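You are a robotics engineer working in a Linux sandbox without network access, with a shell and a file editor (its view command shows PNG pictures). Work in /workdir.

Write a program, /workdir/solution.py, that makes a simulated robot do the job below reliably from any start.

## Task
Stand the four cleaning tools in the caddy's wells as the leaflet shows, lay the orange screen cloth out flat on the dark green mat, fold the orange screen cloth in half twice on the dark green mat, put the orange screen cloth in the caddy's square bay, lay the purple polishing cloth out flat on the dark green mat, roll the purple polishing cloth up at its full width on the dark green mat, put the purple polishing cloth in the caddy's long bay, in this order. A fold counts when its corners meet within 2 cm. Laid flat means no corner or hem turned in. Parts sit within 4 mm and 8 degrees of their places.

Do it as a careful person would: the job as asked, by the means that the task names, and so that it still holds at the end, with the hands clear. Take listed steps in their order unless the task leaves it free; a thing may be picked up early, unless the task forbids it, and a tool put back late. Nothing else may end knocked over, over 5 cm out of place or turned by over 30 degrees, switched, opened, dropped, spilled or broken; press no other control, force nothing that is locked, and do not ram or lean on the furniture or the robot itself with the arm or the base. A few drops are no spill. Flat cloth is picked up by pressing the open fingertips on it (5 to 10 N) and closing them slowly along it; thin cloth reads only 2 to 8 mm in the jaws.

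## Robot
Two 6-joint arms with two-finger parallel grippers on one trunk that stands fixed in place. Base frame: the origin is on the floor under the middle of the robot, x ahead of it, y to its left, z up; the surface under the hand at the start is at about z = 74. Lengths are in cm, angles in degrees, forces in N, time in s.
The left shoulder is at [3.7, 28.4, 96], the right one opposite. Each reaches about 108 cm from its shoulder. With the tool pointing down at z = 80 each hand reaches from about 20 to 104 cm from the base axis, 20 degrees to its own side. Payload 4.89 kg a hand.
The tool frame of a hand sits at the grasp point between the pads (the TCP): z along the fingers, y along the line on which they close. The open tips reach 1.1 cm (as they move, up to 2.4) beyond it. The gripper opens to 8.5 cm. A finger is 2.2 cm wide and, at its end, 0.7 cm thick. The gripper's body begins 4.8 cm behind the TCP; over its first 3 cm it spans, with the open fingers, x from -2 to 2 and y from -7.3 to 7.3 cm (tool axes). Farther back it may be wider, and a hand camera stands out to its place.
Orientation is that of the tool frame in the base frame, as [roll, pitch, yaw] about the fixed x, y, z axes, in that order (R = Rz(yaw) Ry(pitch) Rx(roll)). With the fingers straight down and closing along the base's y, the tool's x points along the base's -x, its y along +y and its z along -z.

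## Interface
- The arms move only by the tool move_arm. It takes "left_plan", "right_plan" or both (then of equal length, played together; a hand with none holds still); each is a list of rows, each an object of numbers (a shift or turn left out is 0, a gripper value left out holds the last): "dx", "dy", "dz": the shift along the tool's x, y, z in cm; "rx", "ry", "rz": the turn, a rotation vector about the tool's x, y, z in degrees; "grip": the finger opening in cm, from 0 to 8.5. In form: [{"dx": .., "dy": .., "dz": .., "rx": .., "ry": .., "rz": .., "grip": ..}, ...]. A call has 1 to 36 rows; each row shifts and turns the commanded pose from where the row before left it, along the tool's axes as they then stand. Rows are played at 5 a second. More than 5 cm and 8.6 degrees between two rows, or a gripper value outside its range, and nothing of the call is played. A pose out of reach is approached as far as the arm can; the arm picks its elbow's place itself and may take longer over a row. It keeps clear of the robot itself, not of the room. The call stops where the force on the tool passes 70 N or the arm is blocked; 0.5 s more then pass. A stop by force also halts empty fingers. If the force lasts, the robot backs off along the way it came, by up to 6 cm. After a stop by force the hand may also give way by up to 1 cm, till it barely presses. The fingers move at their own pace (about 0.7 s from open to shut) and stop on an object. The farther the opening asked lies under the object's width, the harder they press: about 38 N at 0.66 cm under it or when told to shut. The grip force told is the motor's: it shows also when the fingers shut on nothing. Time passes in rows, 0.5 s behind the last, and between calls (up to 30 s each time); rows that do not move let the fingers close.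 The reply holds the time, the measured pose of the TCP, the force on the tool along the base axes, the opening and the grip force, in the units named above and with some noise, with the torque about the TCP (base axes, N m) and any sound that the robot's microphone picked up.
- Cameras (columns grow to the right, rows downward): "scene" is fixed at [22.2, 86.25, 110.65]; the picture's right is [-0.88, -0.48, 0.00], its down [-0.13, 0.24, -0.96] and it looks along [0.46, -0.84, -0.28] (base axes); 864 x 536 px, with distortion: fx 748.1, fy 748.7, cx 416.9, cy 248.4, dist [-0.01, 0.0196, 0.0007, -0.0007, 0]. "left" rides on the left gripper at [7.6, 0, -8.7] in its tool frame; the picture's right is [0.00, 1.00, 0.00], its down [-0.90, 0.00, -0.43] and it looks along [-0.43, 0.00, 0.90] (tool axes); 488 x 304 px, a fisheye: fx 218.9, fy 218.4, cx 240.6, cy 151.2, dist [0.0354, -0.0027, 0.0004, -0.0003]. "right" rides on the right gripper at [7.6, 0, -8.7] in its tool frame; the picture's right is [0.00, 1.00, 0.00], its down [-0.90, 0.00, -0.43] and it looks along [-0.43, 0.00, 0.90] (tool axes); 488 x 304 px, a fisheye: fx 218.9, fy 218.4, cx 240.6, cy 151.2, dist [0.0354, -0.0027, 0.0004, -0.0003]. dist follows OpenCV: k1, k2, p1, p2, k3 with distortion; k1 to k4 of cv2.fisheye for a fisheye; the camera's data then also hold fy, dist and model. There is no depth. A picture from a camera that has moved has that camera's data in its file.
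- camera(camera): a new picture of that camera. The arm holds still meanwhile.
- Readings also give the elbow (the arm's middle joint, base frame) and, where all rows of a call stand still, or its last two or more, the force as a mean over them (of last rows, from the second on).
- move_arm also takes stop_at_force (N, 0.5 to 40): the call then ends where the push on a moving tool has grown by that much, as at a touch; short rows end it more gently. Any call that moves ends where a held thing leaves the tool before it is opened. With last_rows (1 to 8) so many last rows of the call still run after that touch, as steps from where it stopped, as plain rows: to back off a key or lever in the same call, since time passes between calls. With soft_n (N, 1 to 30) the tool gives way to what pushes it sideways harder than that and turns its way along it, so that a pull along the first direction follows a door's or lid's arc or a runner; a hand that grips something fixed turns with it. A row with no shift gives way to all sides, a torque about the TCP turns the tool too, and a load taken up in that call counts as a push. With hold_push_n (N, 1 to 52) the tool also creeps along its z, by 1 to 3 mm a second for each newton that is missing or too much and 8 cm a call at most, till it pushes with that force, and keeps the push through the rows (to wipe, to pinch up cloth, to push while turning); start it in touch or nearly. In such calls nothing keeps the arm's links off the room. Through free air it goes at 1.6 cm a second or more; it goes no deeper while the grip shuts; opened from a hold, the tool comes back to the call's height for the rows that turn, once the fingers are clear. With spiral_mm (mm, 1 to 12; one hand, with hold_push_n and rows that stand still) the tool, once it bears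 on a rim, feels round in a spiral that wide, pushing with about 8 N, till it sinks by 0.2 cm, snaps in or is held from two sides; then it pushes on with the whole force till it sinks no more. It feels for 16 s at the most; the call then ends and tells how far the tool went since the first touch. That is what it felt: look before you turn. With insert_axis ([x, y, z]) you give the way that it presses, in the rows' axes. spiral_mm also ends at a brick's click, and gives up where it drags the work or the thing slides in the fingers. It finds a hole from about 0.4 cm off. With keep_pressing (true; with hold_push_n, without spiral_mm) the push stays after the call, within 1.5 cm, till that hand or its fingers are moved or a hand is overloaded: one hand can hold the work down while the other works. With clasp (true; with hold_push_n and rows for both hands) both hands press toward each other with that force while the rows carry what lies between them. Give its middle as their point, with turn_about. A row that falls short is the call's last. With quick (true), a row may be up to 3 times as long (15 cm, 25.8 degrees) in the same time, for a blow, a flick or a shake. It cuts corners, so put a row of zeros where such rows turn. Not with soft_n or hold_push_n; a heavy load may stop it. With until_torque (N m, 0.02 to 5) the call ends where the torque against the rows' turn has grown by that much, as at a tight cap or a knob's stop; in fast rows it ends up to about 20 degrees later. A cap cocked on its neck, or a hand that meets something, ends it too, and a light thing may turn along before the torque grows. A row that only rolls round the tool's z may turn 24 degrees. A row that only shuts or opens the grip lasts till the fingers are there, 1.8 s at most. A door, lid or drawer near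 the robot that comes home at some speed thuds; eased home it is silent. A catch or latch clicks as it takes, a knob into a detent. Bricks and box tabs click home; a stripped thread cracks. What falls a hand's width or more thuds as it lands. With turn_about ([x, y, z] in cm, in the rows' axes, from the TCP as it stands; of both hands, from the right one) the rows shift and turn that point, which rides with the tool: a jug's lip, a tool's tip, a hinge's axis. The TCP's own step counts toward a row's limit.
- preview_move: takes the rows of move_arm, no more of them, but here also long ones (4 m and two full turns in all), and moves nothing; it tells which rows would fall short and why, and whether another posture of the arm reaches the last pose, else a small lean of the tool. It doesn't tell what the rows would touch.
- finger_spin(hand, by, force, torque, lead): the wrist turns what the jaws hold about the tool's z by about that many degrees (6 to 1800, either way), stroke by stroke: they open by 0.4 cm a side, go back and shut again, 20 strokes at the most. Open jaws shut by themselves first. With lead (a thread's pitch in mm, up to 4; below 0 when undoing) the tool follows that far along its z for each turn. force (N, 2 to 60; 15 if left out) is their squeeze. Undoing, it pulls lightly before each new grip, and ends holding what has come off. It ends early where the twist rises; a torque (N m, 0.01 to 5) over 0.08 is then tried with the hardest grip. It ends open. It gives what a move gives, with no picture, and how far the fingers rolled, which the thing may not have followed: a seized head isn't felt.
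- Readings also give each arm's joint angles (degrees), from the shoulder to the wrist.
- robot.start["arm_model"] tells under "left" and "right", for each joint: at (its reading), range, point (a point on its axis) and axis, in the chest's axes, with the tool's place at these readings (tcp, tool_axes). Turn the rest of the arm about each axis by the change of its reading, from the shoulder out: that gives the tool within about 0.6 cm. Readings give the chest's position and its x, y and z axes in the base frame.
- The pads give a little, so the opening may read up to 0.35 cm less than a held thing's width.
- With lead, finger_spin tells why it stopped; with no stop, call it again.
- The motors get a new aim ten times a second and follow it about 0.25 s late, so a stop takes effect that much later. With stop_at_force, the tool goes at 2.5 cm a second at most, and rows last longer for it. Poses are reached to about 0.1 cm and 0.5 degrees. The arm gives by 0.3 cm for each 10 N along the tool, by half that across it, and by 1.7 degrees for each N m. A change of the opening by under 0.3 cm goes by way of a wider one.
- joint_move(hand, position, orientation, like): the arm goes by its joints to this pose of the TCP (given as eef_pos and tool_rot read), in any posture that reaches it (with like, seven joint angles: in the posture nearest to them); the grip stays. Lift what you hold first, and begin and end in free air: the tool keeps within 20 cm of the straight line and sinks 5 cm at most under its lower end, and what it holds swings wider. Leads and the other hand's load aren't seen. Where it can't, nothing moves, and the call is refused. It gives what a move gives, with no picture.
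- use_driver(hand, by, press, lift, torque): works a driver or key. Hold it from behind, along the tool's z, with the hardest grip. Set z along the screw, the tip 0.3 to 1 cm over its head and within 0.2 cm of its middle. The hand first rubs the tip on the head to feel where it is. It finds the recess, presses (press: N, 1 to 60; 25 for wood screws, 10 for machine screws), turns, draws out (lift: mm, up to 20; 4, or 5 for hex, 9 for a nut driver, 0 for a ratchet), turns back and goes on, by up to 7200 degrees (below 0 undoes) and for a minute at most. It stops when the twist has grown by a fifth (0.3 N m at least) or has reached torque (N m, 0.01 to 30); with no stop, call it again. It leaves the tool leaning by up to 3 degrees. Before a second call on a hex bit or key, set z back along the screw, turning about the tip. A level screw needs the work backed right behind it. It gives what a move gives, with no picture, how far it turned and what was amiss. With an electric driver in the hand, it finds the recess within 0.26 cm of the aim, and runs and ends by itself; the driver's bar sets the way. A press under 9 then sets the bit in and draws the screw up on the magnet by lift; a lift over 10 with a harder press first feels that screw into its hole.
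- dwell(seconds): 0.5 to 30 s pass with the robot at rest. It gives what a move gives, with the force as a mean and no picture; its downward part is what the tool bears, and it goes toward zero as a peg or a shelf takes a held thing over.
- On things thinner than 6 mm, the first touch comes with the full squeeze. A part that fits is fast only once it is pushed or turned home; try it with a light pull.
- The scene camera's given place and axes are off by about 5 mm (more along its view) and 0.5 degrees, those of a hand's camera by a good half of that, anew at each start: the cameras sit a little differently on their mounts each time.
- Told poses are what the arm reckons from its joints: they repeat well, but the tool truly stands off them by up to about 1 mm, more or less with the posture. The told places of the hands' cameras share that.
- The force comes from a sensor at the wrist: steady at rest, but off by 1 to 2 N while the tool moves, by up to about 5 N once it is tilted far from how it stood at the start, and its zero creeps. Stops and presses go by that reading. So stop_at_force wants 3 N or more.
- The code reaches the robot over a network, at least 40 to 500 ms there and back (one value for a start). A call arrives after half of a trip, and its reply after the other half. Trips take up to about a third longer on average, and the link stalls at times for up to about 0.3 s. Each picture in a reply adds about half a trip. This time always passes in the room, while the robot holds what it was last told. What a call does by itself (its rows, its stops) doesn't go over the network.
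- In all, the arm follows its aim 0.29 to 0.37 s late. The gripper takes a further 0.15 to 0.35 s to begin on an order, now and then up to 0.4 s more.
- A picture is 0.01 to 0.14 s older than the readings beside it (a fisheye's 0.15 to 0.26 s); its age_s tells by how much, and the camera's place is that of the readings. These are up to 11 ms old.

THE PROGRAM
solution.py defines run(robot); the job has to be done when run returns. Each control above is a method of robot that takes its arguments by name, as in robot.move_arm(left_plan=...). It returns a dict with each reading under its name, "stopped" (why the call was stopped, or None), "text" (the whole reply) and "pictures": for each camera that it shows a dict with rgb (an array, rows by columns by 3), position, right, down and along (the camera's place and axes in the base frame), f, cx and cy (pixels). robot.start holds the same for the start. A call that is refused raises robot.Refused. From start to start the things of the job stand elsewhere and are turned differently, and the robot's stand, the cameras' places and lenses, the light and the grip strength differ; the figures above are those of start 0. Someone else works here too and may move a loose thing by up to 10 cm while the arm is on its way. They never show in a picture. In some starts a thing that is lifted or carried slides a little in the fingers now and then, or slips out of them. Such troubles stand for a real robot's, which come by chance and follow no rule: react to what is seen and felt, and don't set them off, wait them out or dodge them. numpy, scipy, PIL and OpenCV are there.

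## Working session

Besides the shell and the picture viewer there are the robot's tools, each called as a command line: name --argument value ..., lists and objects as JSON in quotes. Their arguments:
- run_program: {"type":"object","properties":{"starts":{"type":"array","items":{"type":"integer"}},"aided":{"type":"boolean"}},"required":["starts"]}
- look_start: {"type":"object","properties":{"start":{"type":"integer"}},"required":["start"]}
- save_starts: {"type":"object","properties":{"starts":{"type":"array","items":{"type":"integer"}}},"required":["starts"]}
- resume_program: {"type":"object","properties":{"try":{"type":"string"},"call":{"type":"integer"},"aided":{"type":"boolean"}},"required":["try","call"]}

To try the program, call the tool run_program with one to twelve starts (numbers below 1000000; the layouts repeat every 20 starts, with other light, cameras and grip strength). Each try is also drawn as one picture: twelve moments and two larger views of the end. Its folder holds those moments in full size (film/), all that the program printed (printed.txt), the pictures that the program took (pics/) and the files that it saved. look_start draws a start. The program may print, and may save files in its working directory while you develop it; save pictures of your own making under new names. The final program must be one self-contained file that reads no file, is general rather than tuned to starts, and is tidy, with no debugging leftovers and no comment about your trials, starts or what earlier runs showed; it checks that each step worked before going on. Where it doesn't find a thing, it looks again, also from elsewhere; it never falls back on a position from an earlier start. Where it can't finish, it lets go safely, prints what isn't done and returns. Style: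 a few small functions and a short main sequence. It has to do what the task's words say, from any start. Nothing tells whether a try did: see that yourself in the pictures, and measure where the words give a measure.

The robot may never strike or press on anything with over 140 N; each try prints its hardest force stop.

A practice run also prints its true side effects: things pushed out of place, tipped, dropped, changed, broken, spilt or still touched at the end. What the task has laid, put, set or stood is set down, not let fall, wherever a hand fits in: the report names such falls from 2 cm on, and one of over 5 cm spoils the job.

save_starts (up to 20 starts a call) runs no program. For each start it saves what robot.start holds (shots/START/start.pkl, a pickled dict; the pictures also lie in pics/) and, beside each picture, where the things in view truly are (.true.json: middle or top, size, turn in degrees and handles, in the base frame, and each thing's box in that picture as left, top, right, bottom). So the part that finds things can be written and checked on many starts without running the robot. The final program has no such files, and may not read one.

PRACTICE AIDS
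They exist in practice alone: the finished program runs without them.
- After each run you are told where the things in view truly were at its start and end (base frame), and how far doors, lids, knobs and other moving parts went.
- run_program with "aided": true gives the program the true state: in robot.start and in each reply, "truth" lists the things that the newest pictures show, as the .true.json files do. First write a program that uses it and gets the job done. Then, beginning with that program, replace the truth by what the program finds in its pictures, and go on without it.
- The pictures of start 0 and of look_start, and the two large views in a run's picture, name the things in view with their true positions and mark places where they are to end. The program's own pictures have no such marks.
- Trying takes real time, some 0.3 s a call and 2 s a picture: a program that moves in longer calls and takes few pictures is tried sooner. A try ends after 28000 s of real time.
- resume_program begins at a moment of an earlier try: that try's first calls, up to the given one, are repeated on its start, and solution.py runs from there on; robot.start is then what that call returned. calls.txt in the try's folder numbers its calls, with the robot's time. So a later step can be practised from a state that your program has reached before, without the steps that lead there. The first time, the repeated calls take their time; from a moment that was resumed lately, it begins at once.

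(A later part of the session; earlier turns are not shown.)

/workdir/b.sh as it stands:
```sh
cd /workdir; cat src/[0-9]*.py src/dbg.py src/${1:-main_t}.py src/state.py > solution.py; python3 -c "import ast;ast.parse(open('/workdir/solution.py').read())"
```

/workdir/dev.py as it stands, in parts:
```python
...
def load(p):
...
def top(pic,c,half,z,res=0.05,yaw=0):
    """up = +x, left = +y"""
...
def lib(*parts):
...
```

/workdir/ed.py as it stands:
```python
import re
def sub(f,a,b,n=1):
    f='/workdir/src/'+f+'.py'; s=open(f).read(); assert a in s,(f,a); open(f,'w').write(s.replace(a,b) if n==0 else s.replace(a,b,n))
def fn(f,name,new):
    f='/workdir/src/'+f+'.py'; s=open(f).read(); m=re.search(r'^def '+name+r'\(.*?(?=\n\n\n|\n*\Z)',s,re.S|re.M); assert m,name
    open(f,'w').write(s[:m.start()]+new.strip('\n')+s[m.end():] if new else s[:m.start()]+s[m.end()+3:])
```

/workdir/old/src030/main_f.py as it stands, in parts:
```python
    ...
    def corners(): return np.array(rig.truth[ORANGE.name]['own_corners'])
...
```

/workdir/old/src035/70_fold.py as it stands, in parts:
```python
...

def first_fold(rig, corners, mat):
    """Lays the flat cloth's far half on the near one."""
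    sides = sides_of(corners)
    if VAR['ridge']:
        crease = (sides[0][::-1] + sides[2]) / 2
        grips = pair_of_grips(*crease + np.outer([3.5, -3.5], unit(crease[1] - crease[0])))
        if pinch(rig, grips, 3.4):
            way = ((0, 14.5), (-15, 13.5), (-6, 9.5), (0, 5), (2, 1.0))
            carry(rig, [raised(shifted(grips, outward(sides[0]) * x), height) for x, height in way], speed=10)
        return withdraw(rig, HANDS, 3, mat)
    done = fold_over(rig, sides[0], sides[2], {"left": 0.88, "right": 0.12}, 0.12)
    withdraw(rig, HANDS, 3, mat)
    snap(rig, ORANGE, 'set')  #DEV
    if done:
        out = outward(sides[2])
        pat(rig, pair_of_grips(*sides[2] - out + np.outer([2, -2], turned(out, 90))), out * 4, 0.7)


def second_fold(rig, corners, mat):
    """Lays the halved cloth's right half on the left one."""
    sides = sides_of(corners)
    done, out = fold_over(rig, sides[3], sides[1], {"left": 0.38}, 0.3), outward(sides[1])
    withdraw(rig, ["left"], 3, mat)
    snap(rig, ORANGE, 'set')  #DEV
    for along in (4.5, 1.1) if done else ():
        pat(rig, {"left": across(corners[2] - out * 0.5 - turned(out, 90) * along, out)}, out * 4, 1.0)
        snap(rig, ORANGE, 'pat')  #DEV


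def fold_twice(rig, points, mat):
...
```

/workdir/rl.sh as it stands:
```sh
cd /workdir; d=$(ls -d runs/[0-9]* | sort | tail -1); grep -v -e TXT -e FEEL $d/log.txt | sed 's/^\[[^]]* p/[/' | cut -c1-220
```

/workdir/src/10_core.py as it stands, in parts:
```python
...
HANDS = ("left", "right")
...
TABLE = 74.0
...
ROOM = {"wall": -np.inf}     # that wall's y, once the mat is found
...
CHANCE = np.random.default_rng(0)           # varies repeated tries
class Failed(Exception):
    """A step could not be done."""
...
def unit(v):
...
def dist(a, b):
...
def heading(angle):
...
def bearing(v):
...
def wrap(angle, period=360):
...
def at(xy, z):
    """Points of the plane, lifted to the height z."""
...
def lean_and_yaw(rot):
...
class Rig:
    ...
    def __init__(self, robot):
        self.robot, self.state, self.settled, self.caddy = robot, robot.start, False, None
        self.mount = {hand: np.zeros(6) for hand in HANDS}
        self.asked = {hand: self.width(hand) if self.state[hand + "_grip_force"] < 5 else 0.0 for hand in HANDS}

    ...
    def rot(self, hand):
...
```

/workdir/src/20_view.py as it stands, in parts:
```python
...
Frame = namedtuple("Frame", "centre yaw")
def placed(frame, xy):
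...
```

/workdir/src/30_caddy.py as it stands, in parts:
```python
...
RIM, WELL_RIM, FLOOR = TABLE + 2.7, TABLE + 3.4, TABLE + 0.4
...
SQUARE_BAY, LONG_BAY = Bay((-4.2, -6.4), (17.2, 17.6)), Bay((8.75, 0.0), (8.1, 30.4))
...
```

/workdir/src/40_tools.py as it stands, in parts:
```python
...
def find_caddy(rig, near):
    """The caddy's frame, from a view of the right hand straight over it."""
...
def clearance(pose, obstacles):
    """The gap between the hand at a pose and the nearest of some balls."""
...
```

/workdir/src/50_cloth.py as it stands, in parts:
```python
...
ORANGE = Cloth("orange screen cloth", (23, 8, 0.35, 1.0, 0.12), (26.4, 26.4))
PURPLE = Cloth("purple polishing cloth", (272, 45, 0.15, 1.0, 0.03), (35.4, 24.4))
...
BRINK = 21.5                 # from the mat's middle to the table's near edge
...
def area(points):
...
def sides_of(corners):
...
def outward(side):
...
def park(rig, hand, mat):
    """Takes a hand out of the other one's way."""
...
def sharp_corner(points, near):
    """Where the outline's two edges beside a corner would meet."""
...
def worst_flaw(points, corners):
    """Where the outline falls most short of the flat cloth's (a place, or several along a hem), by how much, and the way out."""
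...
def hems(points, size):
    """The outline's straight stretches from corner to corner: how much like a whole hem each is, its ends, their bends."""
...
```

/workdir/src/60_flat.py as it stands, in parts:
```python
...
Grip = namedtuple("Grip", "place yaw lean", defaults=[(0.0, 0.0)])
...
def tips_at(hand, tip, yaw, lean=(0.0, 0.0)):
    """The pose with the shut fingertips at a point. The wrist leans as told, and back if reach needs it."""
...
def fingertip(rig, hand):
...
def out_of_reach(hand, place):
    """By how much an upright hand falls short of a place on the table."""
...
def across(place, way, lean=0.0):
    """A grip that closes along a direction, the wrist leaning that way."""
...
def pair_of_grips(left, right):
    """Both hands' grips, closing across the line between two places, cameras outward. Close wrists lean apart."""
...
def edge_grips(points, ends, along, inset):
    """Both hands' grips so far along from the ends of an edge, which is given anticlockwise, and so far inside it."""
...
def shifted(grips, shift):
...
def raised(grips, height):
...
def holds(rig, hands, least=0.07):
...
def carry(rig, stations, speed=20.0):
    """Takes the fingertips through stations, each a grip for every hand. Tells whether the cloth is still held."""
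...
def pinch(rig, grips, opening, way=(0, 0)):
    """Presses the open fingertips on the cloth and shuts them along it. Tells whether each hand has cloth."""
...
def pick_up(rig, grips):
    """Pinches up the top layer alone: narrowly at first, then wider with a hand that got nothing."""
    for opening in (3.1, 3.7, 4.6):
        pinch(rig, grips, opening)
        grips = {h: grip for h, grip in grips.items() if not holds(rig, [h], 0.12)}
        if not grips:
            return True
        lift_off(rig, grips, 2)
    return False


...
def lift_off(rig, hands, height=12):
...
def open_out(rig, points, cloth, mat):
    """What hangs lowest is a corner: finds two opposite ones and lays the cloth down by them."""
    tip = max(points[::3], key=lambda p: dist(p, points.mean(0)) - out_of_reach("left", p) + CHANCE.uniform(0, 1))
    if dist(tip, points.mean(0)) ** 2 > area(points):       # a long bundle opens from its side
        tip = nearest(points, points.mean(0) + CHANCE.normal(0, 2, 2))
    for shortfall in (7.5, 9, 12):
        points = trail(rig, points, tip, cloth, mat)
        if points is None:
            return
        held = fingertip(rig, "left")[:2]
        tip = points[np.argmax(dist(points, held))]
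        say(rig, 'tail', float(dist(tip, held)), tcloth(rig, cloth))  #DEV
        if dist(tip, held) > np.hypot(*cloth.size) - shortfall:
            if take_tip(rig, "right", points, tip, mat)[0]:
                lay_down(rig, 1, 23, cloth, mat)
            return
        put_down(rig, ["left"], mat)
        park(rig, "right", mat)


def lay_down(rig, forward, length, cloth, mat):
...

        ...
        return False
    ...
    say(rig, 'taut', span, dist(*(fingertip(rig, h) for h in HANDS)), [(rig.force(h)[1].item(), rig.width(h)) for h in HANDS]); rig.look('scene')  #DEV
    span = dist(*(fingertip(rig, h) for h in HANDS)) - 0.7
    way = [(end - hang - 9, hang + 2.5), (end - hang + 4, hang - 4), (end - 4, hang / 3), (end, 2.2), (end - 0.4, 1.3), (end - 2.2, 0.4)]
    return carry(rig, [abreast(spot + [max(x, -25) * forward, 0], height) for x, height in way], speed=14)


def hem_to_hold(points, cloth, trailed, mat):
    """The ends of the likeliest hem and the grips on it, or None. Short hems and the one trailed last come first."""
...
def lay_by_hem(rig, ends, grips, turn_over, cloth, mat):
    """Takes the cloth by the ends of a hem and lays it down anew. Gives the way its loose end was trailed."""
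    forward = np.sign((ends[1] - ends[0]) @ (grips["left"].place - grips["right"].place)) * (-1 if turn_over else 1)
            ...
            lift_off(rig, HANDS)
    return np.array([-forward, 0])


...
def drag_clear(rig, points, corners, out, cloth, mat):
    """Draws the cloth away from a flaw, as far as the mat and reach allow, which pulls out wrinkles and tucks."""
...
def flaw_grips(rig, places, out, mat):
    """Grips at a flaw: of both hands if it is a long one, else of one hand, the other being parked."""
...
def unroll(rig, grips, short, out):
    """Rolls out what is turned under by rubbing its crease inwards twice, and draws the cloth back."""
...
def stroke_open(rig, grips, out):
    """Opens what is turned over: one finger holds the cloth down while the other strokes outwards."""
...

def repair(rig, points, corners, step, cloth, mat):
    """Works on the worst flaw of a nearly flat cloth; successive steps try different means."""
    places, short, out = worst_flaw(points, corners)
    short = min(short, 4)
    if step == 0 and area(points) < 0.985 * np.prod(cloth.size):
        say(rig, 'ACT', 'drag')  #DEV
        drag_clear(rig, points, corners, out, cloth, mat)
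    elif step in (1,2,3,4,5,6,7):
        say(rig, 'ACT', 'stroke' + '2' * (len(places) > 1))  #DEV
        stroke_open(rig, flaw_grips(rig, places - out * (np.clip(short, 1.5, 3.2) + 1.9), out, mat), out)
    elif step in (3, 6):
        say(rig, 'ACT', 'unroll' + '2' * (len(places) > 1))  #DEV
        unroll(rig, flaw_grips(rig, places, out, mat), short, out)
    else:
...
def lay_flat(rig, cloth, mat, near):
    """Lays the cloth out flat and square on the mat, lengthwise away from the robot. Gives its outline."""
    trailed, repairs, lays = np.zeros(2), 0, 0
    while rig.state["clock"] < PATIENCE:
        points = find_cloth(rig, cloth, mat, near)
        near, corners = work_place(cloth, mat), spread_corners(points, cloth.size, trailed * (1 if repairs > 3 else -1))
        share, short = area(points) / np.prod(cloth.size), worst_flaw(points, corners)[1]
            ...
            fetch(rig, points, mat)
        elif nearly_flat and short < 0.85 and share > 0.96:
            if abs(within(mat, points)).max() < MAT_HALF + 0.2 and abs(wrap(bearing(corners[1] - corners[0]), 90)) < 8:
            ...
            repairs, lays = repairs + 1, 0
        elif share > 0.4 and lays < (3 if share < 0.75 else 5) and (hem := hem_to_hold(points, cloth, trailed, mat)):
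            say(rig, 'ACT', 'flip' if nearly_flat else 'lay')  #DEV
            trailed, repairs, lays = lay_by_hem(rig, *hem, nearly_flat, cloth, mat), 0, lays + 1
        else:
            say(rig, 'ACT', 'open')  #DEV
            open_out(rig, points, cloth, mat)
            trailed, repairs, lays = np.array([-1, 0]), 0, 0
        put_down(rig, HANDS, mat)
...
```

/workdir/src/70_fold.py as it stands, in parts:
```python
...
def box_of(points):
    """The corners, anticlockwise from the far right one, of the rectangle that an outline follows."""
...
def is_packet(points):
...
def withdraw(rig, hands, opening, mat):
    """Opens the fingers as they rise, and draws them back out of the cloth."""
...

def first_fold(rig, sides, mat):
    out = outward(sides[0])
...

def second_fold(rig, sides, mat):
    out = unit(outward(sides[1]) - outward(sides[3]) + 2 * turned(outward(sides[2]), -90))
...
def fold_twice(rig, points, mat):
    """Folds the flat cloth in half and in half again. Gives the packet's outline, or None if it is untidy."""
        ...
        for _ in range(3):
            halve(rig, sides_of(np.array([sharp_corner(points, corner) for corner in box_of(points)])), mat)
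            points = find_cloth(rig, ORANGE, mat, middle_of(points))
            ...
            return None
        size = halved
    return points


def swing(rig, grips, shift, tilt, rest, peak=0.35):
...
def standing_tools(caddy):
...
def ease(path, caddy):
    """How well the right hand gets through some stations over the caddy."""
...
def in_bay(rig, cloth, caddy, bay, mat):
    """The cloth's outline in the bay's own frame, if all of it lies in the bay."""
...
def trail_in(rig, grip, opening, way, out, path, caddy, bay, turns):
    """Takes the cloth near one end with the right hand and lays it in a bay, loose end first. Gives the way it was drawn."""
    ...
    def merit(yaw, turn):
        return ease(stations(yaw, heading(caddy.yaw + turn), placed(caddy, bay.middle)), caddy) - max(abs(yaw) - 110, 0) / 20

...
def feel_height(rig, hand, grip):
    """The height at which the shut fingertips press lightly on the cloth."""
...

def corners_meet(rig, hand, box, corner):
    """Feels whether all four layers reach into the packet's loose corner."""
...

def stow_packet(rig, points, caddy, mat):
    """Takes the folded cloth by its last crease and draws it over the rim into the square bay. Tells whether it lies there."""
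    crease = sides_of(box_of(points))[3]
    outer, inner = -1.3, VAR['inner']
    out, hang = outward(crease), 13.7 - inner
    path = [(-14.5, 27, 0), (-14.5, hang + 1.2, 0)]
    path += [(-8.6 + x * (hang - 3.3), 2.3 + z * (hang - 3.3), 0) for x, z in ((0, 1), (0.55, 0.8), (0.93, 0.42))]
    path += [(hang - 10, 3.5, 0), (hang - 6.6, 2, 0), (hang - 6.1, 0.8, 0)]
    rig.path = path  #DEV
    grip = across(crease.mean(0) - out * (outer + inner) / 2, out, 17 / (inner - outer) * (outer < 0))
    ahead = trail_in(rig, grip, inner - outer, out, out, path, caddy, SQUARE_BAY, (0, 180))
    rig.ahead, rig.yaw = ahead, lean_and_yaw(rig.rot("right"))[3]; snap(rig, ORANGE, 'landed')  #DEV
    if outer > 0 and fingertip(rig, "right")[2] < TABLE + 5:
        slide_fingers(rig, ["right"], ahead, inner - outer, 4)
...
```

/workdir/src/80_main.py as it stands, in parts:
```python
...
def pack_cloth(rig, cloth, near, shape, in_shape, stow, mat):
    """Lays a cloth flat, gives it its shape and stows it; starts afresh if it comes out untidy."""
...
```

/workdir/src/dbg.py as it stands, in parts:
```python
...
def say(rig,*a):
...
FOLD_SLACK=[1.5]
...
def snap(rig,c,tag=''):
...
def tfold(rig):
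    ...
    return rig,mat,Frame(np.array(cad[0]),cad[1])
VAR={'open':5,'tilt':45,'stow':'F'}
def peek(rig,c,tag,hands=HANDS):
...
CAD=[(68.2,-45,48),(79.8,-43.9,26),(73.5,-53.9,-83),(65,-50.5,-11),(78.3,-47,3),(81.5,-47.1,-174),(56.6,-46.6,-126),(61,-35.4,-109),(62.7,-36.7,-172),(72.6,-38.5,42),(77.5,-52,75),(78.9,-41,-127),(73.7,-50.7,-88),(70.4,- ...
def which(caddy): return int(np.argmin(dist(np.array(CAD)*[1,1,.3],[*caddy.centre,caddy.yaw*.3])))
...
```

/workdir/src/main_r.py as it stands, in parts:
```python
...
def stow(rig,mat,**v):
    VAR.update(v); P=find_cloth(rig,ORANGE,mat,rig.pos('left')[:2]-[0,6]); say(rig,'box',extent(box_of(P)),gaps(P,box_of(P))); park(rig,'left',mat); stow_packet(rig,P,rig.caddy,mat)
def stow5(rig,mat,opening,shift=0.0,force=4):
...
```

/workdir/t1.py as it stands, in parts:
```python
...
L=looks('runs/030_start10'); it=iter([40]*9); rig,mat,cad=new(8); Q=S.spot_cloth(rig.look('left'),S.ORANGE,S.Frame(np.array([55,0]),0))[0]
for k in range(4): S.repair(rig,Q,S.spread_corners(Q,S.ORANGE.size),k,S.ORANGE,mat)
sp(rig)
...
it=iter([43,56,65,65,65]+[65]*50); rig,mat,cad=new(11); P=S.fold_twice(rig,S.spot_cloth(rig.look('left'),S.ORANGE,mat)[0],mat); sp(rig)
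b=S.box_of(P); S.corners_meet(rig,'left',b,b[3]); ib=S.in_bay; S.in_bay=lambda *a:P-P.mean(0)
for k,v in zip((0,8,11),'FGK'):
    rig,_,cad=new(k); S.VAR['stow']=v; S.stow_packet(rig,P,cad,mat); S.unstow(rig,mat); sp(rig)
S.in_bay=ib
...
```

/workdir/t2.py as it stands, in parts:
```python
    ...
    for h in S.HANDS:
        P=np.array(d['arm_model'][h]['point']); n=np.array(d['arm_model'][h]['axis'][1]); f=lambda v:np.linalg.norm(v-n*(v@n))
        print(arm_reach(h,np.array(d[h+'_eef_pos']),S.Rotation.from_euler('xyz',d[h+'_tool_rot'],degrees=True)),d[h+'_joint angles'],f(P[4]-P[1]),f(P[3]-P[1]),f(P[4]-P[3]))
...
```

resume_program --try "046_start14" --call 283 --aided true

```text
start 14: the program ran to its end; ended at 807 s after 60 calls; force stops 0; side effects: none; picture: runs/047_start14/film.png
truly, at the start (base frame, cm): cleaning caddy middle [67.0, -48.9, 75.7], turned -104.0 degrees; swab tube middle [68.1, -14.6, 78.2], turned 92.0 degrees; screen cleaner bottle middle [67.0, -21.9, 80.2], turned -141.0 degrees; keyboard brush middle [62.9, -28.6, 80.0], turned -86.0 degrees; air blower middle [76.1, -8.4, 80.3], turned 62.0 degrees; orange screen cloth middle [55.5, 25.9, 76.1], its own corners [[57.5, 25.9, 74.1], [54.5, 17.5, 74.1], [55.7, 18.1, 74.3], [48.9, 35.0, 74.1]], 19% lying open; dark green mat top [64.8, -3.0, 74.0], turned -90.0 degrees; caddy's square bay top [61.8, -43.3, 74.4], turned -104.0 degrees; purple polishing cloth middle [83.0, 26.4, 75.9], its own corners [[76.5, 25.1, 74.1], [76.6, 17.5, 76.4], [88.2, 18.6, 74.3], [93.1, 37.1, 74.1]], 32% lying open; caddy's long bay top [64.9, -57.4, 74.4], turned -104.0 degrees; leaflet middle [98.4, -33.0, 87.3], turned -94.0 degrees
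truly, at the end (base frame, cm): cleaning caddy middle [67.0, -48.9, 75.7], turned -104.0 degrees; swab tube middle [73.7, -44.1, 78.6], turned 52.0 degrees; screen cleaner bottle middle [81.4, -42.0, 80.6], turned -152.0 degrees; keyboard brush middle [71.7, -52.2, 80.4], turned -86.0 degrees; air blower middle [78.9, -49.7, 80.7], turned 72.0 degrees; orange screen cloth middle [60.5, -5.9, 74.2], its own corners [[73.5, 6.7, 74.1], [47.7, 7.3, 75.7], [47.3, -18.8, 74.1], [72.1, -18.4, 76.0]], 96% lying open; dark green mat top [64.8, -3.0, 74.0], turned -90.0 degrees; caddy's square bay top [61.8, -43.3, 74.4], turned -104.0 degrees; purple polishing cloth middle [83.1, 26.3, 75.8], its own corners [[76.4, 25.1, 74.1], [77.1, 17.0, 76.5], [88.2, 18.6, 74.3], [93.1, 37.1, 74.1]], 33% lying open; caddy's long bay top [64.9, -57.4, 74.4], turned -104.0 degrees
```

```bash
cd /workdir && sh rl.sh
```

```text
[2] KK f1 (73.7,6.5,0.1) (-25.1,-0.1,2.1) (-1.5,-24.9,1.9) (-25.9,-25.9,0.1) 36.63 2.2
[3] k [[48.6, 6.4, 2.2], [72.2, -18.4, 2.0]] 0.94
[4] held [[48.6, 6.4, 2.2], [73.3, -19.2, 0.1]] 0.94
   STOP 669.9 stopped in row 3 (left hand): the held thing left the tool; the commanded pose is now the measured one
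   SHORT 669.9 [(array([ 70.66, -16.4 ,  81.89]), array([ 70.64, -16.36,  77.29]))]
[6] k [[48.6, 6.4, 2.2], [72.2, -18.3, 2.0]] 0.94
[7] held [[48.7, 6.3, 2.3], [74.0, -19.7, 0.6]] 0.97
   STOP 711.6 stopped in row 3 (left hand): the held thing left the tool; the commanded pose is now the measured one
   SHORT 711.6 [(array([ 70.68, -16.43,  81.85]), array([ 70.73, -16.42,  77.24]))]
[9] k [[48.7, 6.3, 2.3], [72.7, -18.7, 2.1]] 0.96
[10] held [[48.3, 6.9, 0.1], [72.7, -18.7, 2.0]] 0.97
[12] k [[48.4, 6.6, 1.5], [72.7, -18.7, 2.0]] 0.96
[13] held [[48.3, 6.8, 0.1], [72.7, -18.7, 2.0]] 0.96
   STOP 743.5 stopped in row 3 (left hand): the held thing left the tool; the commanded pose is now the measured one
   SHORT 743.5 [(array([51.27,  3.96, 81.85]), array([51.23,  4.06, 77.29]))]
[15] k [[48.4, 6.5, 1.3], [72.7, -18.7, 2.0]] 0.96
[16] held [[47.6, 7.8, 0.7], [72.3, -18.6, 2.0]] 0.96
[18] k [[47.7, 7.3, 1.7], [72.1, -18.4, 2.0]] 0.96
[19] later [[47.7, 7.3, 1.7], [72.1, -18.4, 2.0]] 0.96
```

```bash
cd /workdir
python3 - <<'E'
from ed import *
fn('60_flat','pat','')
sub('10_core',"""        self.mount =""","""        self.loose = np.zeros(2)            # the way in which the loose end of the cloth at hand lies
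        self.mount =""")
sub('60_flat',"(3.1, 3.7, 4.6)","(2.9, 3.4, 4.0, 4.8)")
sub('60_flat',"""    tip = max(points[::3], key=lambda p: dist(p, points.mean(0)) - out_of_reach("left", p) + CHANCE.uniform(0, 1))
""","""    tip = max(points[::3], key=lambda p: dist(p, points.mean(0) - rig.loose * 2) - out_of_reach("left", p) + CHANCE.uniform(0, 1))
""")
sub('60_flat',"""    span = dist(*(fingertip(rig, h) for h in HANDS)) - 0.7
""","""    span, rig.loose = dist(*(fingertip(rig, h) for h in HANDS)) - 0.7, np.array([-forward, 0])
""")
fn('60_flat','hem_to_hold','''def hem_to_hold(points, cloth, loose, lays, mat):
    """The ends of the likeliest hem and the grips on it, or None. Short hems and the loose one come first."""
    options = []
    for likeness, ends, bend in hems(points, cloth.size):
        grips = edge_grips(points, ends, np.interp(bend, [105, 125], [1.8, 4.5]), 3.0)
        trouble = sum(out_of_reach(h, g.place) + max(mat.centre[0] - BRINK + 3 - g.place[0], 0) * 9 for h, g in grips.items())
        merit = likeness + 0.4 * outward(ends) @ loose + (dist(*ends) < 29) - trouble / 5
        if merit > 3.2 and dist(*(g.place for g in grips.values())) > 13:
            options.append((merit + CHANCE.uniform(0, 0.5 + 0.4 * lays), ends, grips))
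    return max(options, key=lambda option: option[0])[1:] if options else None
''')
sub('60_flat','''and lays it down anew. Gives the way its loose end was trailed."""''','''and lays it down anew; turned over, what was tucked under comes on top."""''')
sub('60_flat',"""    return np.array([-forward, 0])
""","")
fn('60_flat','repair','''def repair(rig, points, corners, step, cloth, mat):
    """Works on the worst flaw of a nearly flat cloth; successive steps try different means."""
    places, short, out = worst_flaw(points, corners)
    if step == 0 and area(points) < 0.985 * np.prod(cloth.size):
        say(rig, 'ACT', 'drag')  #DEV
        drag_clear(rig, points, corners, out, cloth, mat)
    elif step in (3, 6):
        say(rig, 'ACT', 'unroll' + '2' * (len(places) > 1))  #DEV
        unroll(rig, flaw_grips(rig, places, out, mat), min(short, 4), out)
    else:
        say(rig, 'ACT', 'stroke' + '2' * (len(places) > 1))  #DEV
        stroke_open(rig, flaw_grips(rig, places - out * (np.clip(short, 1.5, 3.4) + 1.9), out, mat), out)
''')
sub('60_flat',"trailed, repairs, lays = np.zeros(2), 0, 0","repairs = lays = 0")
sub('60_flat',"trailed * (1 if repairs > 3 else -1)","rig.loose * (1 if repairs in (2, 4, 6) else -1)")
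sub('60_flat',"short < 0.85 and share > 0.96","short < 0.85 + 0.07 * repairs and share > 0.96 - 0.002 * repairs")
sub('60_flat',"elif share > 0.4 and","elif share > 0.35 and")
sub('60_flat',"hem_to_hold(points, cloth, trailed, mat)","hem_to_hold(points, cloth, rig.loose, lays, mat)")
sub('60_flat',"""            trailed, repairs, lays = lay_by_hem(rig, *hem, nearly_flat, cloth, mat), 0, lays + 1
""","""            lay_by_hem(rig, *hem, repairs == 8 and share > 0.94, cloth, mat)
            repairs, lays = 0, lays + 1
""")
sub('60_flat',"'flip' if nearly_flat else","'flip' if repairs == 8 and share > 0.94 else")
sub('60_flat',"trailed, repairs, lays = np.array([-1, 0]), 0, 0","repairs = lays = 0")

fn('70_fold','fold','')
fn('70_fold','first_fold','''def first_fold(rig, corners, mat):
    """Lifts the cloth by its middle, so that its halves hang against each other, and trails it down again."""
    sides = sides_of(corners)
    # Of a skewed cloth, the half that leans left goes on top: the second fold then evens the skew out.
    out = outward(sides[0 if dist(corners[0], corners[2]) > dist(corners[1], corners[3]) else 2])
    crease, rig.loose = (sides[0][::-1] + sides[2]) / 2 - out * 0.35, -out
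    grips = pair_of_grips(*crease + np.outer([3.5, -3.5], unit(crease[1] - crease[0])))
    if pinch(rig, grips, 3.4):
        way = ((0, 14), (-16, 13), (-6, 9.5), (0.5, 5.5), (4, 2.5), (5.5, 1))
        carry(rig, [raised(shifted(grips, out * ahead), height) for ahead, height in way], speed=10)
    withdraw(rig, HANDS, 3, mat)
''')
fn('70_fold','second_fold','''def second_fold(rig, corners, mat):
    """Sweeps both layers of the halved cloth's right end into the left hand and lays them on its left end."""
    sides, depth = sides_of(corners - rig.loose * 0.6), 4.6
    out = outward(sides[3])
    grip = across(sides[3].mean(0) + out * (0.8 - depth) / 2, out, 2.4)
    if pinch(rig, {"left": grip}, depth + 0.8, out) and holds(rig, ["left"], VAR['least']):
        start, goal = fingertip(rig, "left")[:2], sides[1].mean(0) + out * (depth - 0.8)
        arc = ((0, 1.5), (0.15, 5.4), (0.4, 9), (0.6, 9), (0.95, 4.3), (1, 1.2))
        carry(rig, [{"left": Grip(at(start + (goal - start) * s, TABLE + height), grip.yaw, -out * 60 * s)} for s, height in arc], speed=8)
    withdraw(rig, ["left"], 3, mat)
''')
sub('70_fold',"halve(rig, sides_of(np.array([sharp_corner(points, corner) for corner in box_of(points)])), mat)","halve(rig, np.array([sharp_corner(points, corner) for corner in box_of(points)]), mat)")
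sub('70_fold',"""        size = halved
    return points
""","""        size = halved
    rig.loose = unit(rig.loose + [0, 1])
    return points if corners_meet(rig, "left", box_of(points), rig.loose) else None
""")
fn('70_fold','corners_meet','''def corners_meet(rig, hand, box, loose):
    """Feels whether the packet is as thick at the tip of its loose corner as farther in."""
    corner = box[np.argmax(box @ loose)]
    inward = unit(box.mean(0) - corner)
    yaw = wrap(bearing(inward) + 90, 180)
    if hand == "right":
        yaw = max(wrap(yaw + np.arange(0, 360, 90)), key=lambda y: ease([Grip(at(corner + inward, FLOOR), y)], rig.caddy) - abs(wrap(y - yaw, 180)) / 200)
    heights = []
    for depth in (4.5, 1.9, 1.3):
        heights.append(feel_height(rig, hand, Grip(corner + inward * depth, yaw)))
        say(rig, 'FEEL', depth, float(yaw), rig.feel)  #DEV
    lift_off(rig, [hand])
    peek(rig, ORANGE, 'felt', [hand])  #DEV
    say(rig, 'FELT', np.subtract(heights, heights[0]), lean_and_yaw(rig.rot(hand)), tfold(rig))  #DEV
    return abs(heights[1] - heights[0] - 0.04) < VAR['felt']
''')
fn('70_fold','stow_packet','''def stow_packet(rig, points, caddy, mat):
    """Takes the folded cloth by its closed corner and draws it over the rim into the square bay. Tells whether it lies there."""
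    box = box_of(points)
    corner = box[np.argmin(box @ rig.loose)]
    out = unit(corner - box.mean(0))
    path = [(along, height, 0) for along, height in
            ((-17, 29), (-17, 14.8), (-11, 12.8), (-5.2, 10.7), (-1.2, 6.7), (1.8, 3.5), (5.2, 2), (5.7, 0.8))]
    ahead = trail_in(rig, across(corner - out * (VAR['inner'] - 0.8) / 2, out, 3), VAR['inner'] + 0.8, out, out, path, caddy, SQUARE_BAY, (45, 135))
    say(rig, 'AHEAD', float(bearing(ahead))); snap(rig, ORANGE, 'landed')  #DEV
    withdraw(rig, ["right"], 3, mat)
    points = in_bay(rig, ORANGE, caddy, SQUARE_BAY, mat)
    return points is not None and is_packet(points) and corners_meet(rig, "right", placed(caddy, box_of(points) + SQUARE_BAY.middle), -ahead)
''')
E
ls shots | head -30 | tr '\n' ' '; cat > e1.py <<'E'
from dev import *
S=lib()
for k in range(20):
    T={}
    for f in glob.glob(f'shots/{k}/pics/*.true.json'):
        d=json.load(open(f)); T.update({t['name']:t for t in (d if isinstance(d,list) else d['things'])})
    exec(open('src/dbg.py').read().split('\nCAD=')[1].split('\n')[0].join(['CAD=','']))
    m=T['dark green mat']; my=[v for kk,v in m.items() if kk in('top','centre','top_centre')][0][1]; S.ROOM['wall']=my-76
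    cad=S.Frame(np.array(CAD[k][:2]),CAD[k][2]); mid=S.placed(cad,S.SQUARE_BAY.middle); o=[]
    for turn in (45,135):
        a=S.heading(cad.yaw+turn)
        for fl in (90,-90):
            y=S.wrap(cad.yaw+turn+fl); path=[S.Grip(S.at(mid+a*x,S.FLOOR+h),y) for x,h in ((-17, 29), (-17, 14.8), (-11, 12.8), (-5.2, 10.7), (-1.2, 6.7), (1.8, 3.5), (5.2, 2), (5.7, 0.8))]
            poses=[S.tips_at('right',*g)._replace(grip=4.) for g in path]
            o.append((round(S.ease(path,cad),1),turn,int(y),round(min(S.clearance(p,S.standing_tools(cad)) for p in poses),1),[int(np.linalg.norm(S.lean_and_yaw(p.rot)[:2])) for p in poses[::7]]))
    print(k,*[str(tuple(map(lambda v:float(v) if isinstance(v,float) else v,x))) for x in sorted(o)[::-1][:2]])
E
python3 e1.py
```

```text
0 1 10 11 12 13 14 15 16 17 18 19 2 3 4 5 6 7 8 9 0 (1.0, 135, 93, 3.7, [0, 0]) (0.7, 135, -87, 1.2, [0, 0])
1 (-0.1, 135, 71, 3.7, [11, 0]) (-0.6, 135, -109, 1.2, [11, 0])
2 (1.3, 135, -38, 3.7, [0, 0]) (1.2, 45, 52, 1.8, [0, 0])
3 (1.0, 45, -56, 1.3, [0, 0]) (-0.1, 135, 34, 3.7, [13, 0])
4 (1.2, 135, 48, 3.7, [0, 0]) (1.1, 45, -42, 1.3, [0, 0])
5 (0.9, 135, 51, 1.2, [0, 0]) (0.9, 135, -129, 3.7, [0, 0])
6 (1.5, 45, 9, 1.8, [0, 0]) (1.1, 135, -81, 3.7, [0, 0])
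7 (1.4, 45, 26, 1.8, [0, 0]) (1.2, 135, -64, 3.7, [0, 0])
8 (1.3, 45, -37, 1.8, [0, 0]) (0.9, 135, 53, 1.2, [0, 0])
9 (0.9, 135, 87, 3.7, [1, 0]) (0.5, 135, -93, 1.2, [1, 0])
10 (-0.6, 45, 30, 1.3, [17, 0]) (-1.7, 135, 120, 3.7, [25, 0])
11 (1.5, 45, 8, 1.8, [0, 0]) (1.1, 135, -82, 3.7, [0, 0])
12 (1.3, 135, -43, 3.7, [0, 0]) (1.3, 45, 47, 1.8, [0, 0])
13 (0.5, 135, 58, 3.7, [6, 0]) (-0.1, 135, -122, 1.2, [6, 0])
14 (1.3, 45, 31, 1.8, [0, 0]) (1.2, 135, -59, 3.7, [0, 0])
15 (1.3, 45, -37, 1.8, [0, 0]) (0.9, 135, 53, 1.2, [0, 0])
16 (1.0, 135, -29, 1.2, [0, 0]) (1.0, 45, 61, 1.3, [0, 0])
17 (0.9, 135, 115, 3.7, [0, 0]) (0.9, 135, -65, 1.2, [0, 0])
18 (1.3, 45, 40, 1.8, [0, 0]) (1.2, 135, -50, 3.7, [0, 0])
19 (1.3, 45, 39, 1.8, [0, 0]) (1.2, 135, -51, 3.7, [0, 0])
```

```bash
cd /workdir && python3 - <<'E'
import pickle
s=pickle.load(open('shots/0/start.pkl','rb')); m=s['arm_model']['right']
print([ (j['at'],j['range']) for j in (m['joints'] if 'joints' in m else m)]) 
from ed import *
sub('dbg',"VAR={'open':5,'tilt':45,'stow':'F'}","VAR={'least':0.2,'felt':9,'inner':5}")
E
cat > src/main_f.py <<'E'
PATIENCE=1400; FOLD_SLACK[0]=3
def after_tools(rig,mat):
    k=which(rig.caddy); say(rig,'TOOLS',k)
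    pickle.dump((rig.mount,tuple(mat),tuple(rig.caddy)),open('state.pkl','wb'))
    near=mat.centre+[-7,33]; purple=k in (1,3,10,13,17)
    for n in range(9):
        if rig.state['clock']>1200 or purple and near[1]<mat.centre[1]-20: break
        VAR.update(inner=(5,4.2)[(k//2+n)%2]); say(rig,'VAR',VAR)
        P=fold_twice(rig,lay_flat(rig,ORANGE,mat,near),mat); near=mat.centre
        if P is None: continue
        park(rig,'left',mat); rig.caddy=find_caddy(rig,rig.caddy.centre)
        stow_packet(rig,P,rig.caddy,mat); near=placed(rig.caddy,SQUARE_BAY.middle)
    rig.loose=np.zeros(2)
    if purple and near[1]<mat.centre[1]-20: pack_cloth(rig, PURPLE, mat.centre + [16, 32], roll_up, is_roll, stow_roll, mat)
    raise Failed('END')
_lf=lay_flat
def lay_flat(rig,*a):
    P=_lf(rig,*a); say(rig,'FLAT'); return P
main=job
E
python3 - <<'E'
s=open('/workdir/t1.py').read()
s=s.replace("b=S.box_of(P); S.corners_meet(rig,'left',b,b[3]); ib","ib").replace("S.VAR['stow']=v; S.stow_packet(rig,P,cad,mat); S.unstow(rig,mat)","rig.loose=np.array([.7,.7]); S.stow_packet(rig,P,cad,mat)")
s=s.replace("for k in range(4): S.repair","S.lay_by_hem(rig,*S.hem_to_hold(Q,S.ORANGE,rig.loose,0,mat),True,S.ORANGE,mat)\nfor k in range(4): S.repair")
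open('/workdir/t1.py','w').write(s)
E
sh b.sh main_f; python3 t1.py 2>&1 | cut -c1-250
```

```text
open | hang 18.0 | 37.81  | lay | lay | lay | open | hang 18.0 | 34.86  | drag | stroke2 | stroke2 | reach 5.1 t 297
drag | stroke2 | stroke2 | unroll2 | reach -2.5 t 80
folded [13.53, 27.04] | Traceback (most recent call last):
  File "/workdir/t1.py", line 17, in <module>
    it=iter([43,56,65,65,65]+[65]*50); rig,mat,cad=new(11); P=S.fold_twice(rig,S.spot_cloth(rig.look('left'),S.ORANGE,mat)[0],mat); sp(rig)
                                                              ~~~~~~~~~~~~^^^^^^^^^^^^^^^^^^^^^^^^^^^^^^^^^^^^^^^^^^^^^^^^^^^^^^^^
  File "solution.py", line 1442, in fold_twice
    halve(rig, np.array([sharp_corner(points, corner) for corner in box_of(points)]), mat)
    ~~~~~^^^^^^^^^^^^^^^^^^^^^^^^^^^^^^^^^^^^^^^^^^^^^^^^^^^^^^^^^^^^^^^^^^^^^^^^^^^^^^^^^
  File "solution.py", line 1430, in second_fold
    if pinch(rig, {"left": grip}, depth + 0.8, out) and holds(rig, ["left"], VAR['least']):
                                                                             ~~~^^^^^^^^^
KeyError: 'least'Traceback (most recent call last):
  File "<stdin>", line 3, in <module>
TypeError: string indices must be integers, not 'str'
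```

```bash
cd /workdir && python3 - <<'E'
import pickle
s=pickle.load(open('shots/0/start.pkl','rb')); m=s['arm_model']['right']
print(m['at'],m['range'])
from ed import *
sub('dbg',"VAR={'open':5,'tilt':45,'stow':'F'}","VAR={'least':0.2,'felt':9,'inner':5}")
E
sh b.sh main_f; python3 t1.py 2>&1 | cut -c1-250
```

```text
[12.53, 4.75, 0.0, 100.71, 105.48, 90.01, 12.55] [[-170.0, 170.0], [-95.0, 112.0], [0.0, 0.0], [2.0, 164.0], [-66.0, 273.0], [-170.0, 170.0], [-175.0, 175.0]]
open | hang 18.0 | 37.81  | lay | lay | lay | open | hang 18.0 | 34.86  | drag | stroke2 | stroke2 | reach 5.1 t 297
drag | stroke2 | stroke2 | unroll2 | reach -2.5 t 80
folded [13.53, 27.04] | folded [13.85, 13.97] | [0.0, 0.0, 0.0] [-0.0, -0.0, -0.0, 45.0] | reach 3.2 t 69
[0.0, 0.0, 0.0] [0.0, -0.0, 0.0, -87.24] | reach 1.7 t 52
[0.0, 0.0, 0.0] [-0.0, 0.0, -0.0, -36.8] | reach 1.7 t 48
[0.0, 0.0, 0.0] [-0.0, -0.0, -0.0, 9.22] | reach 1.7 t 48
bay [85.33, 45.35] | reach 0.3 t 106
reach 0.3 t 115
reach 0.3 t 122
rolled [35.79, 24.67] | reach 6.1 t 192
```

```bash
cd /workdir && python3 - <<'E'
from ed import *
sub('70_fold',"max(abs(yaw) - 110, 0) / 20","max(abs(yaw - 25) - 135, 0) / 20")
E
sh b.sh main_f; cp -r src old/src048
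```

```text
(no output)
```

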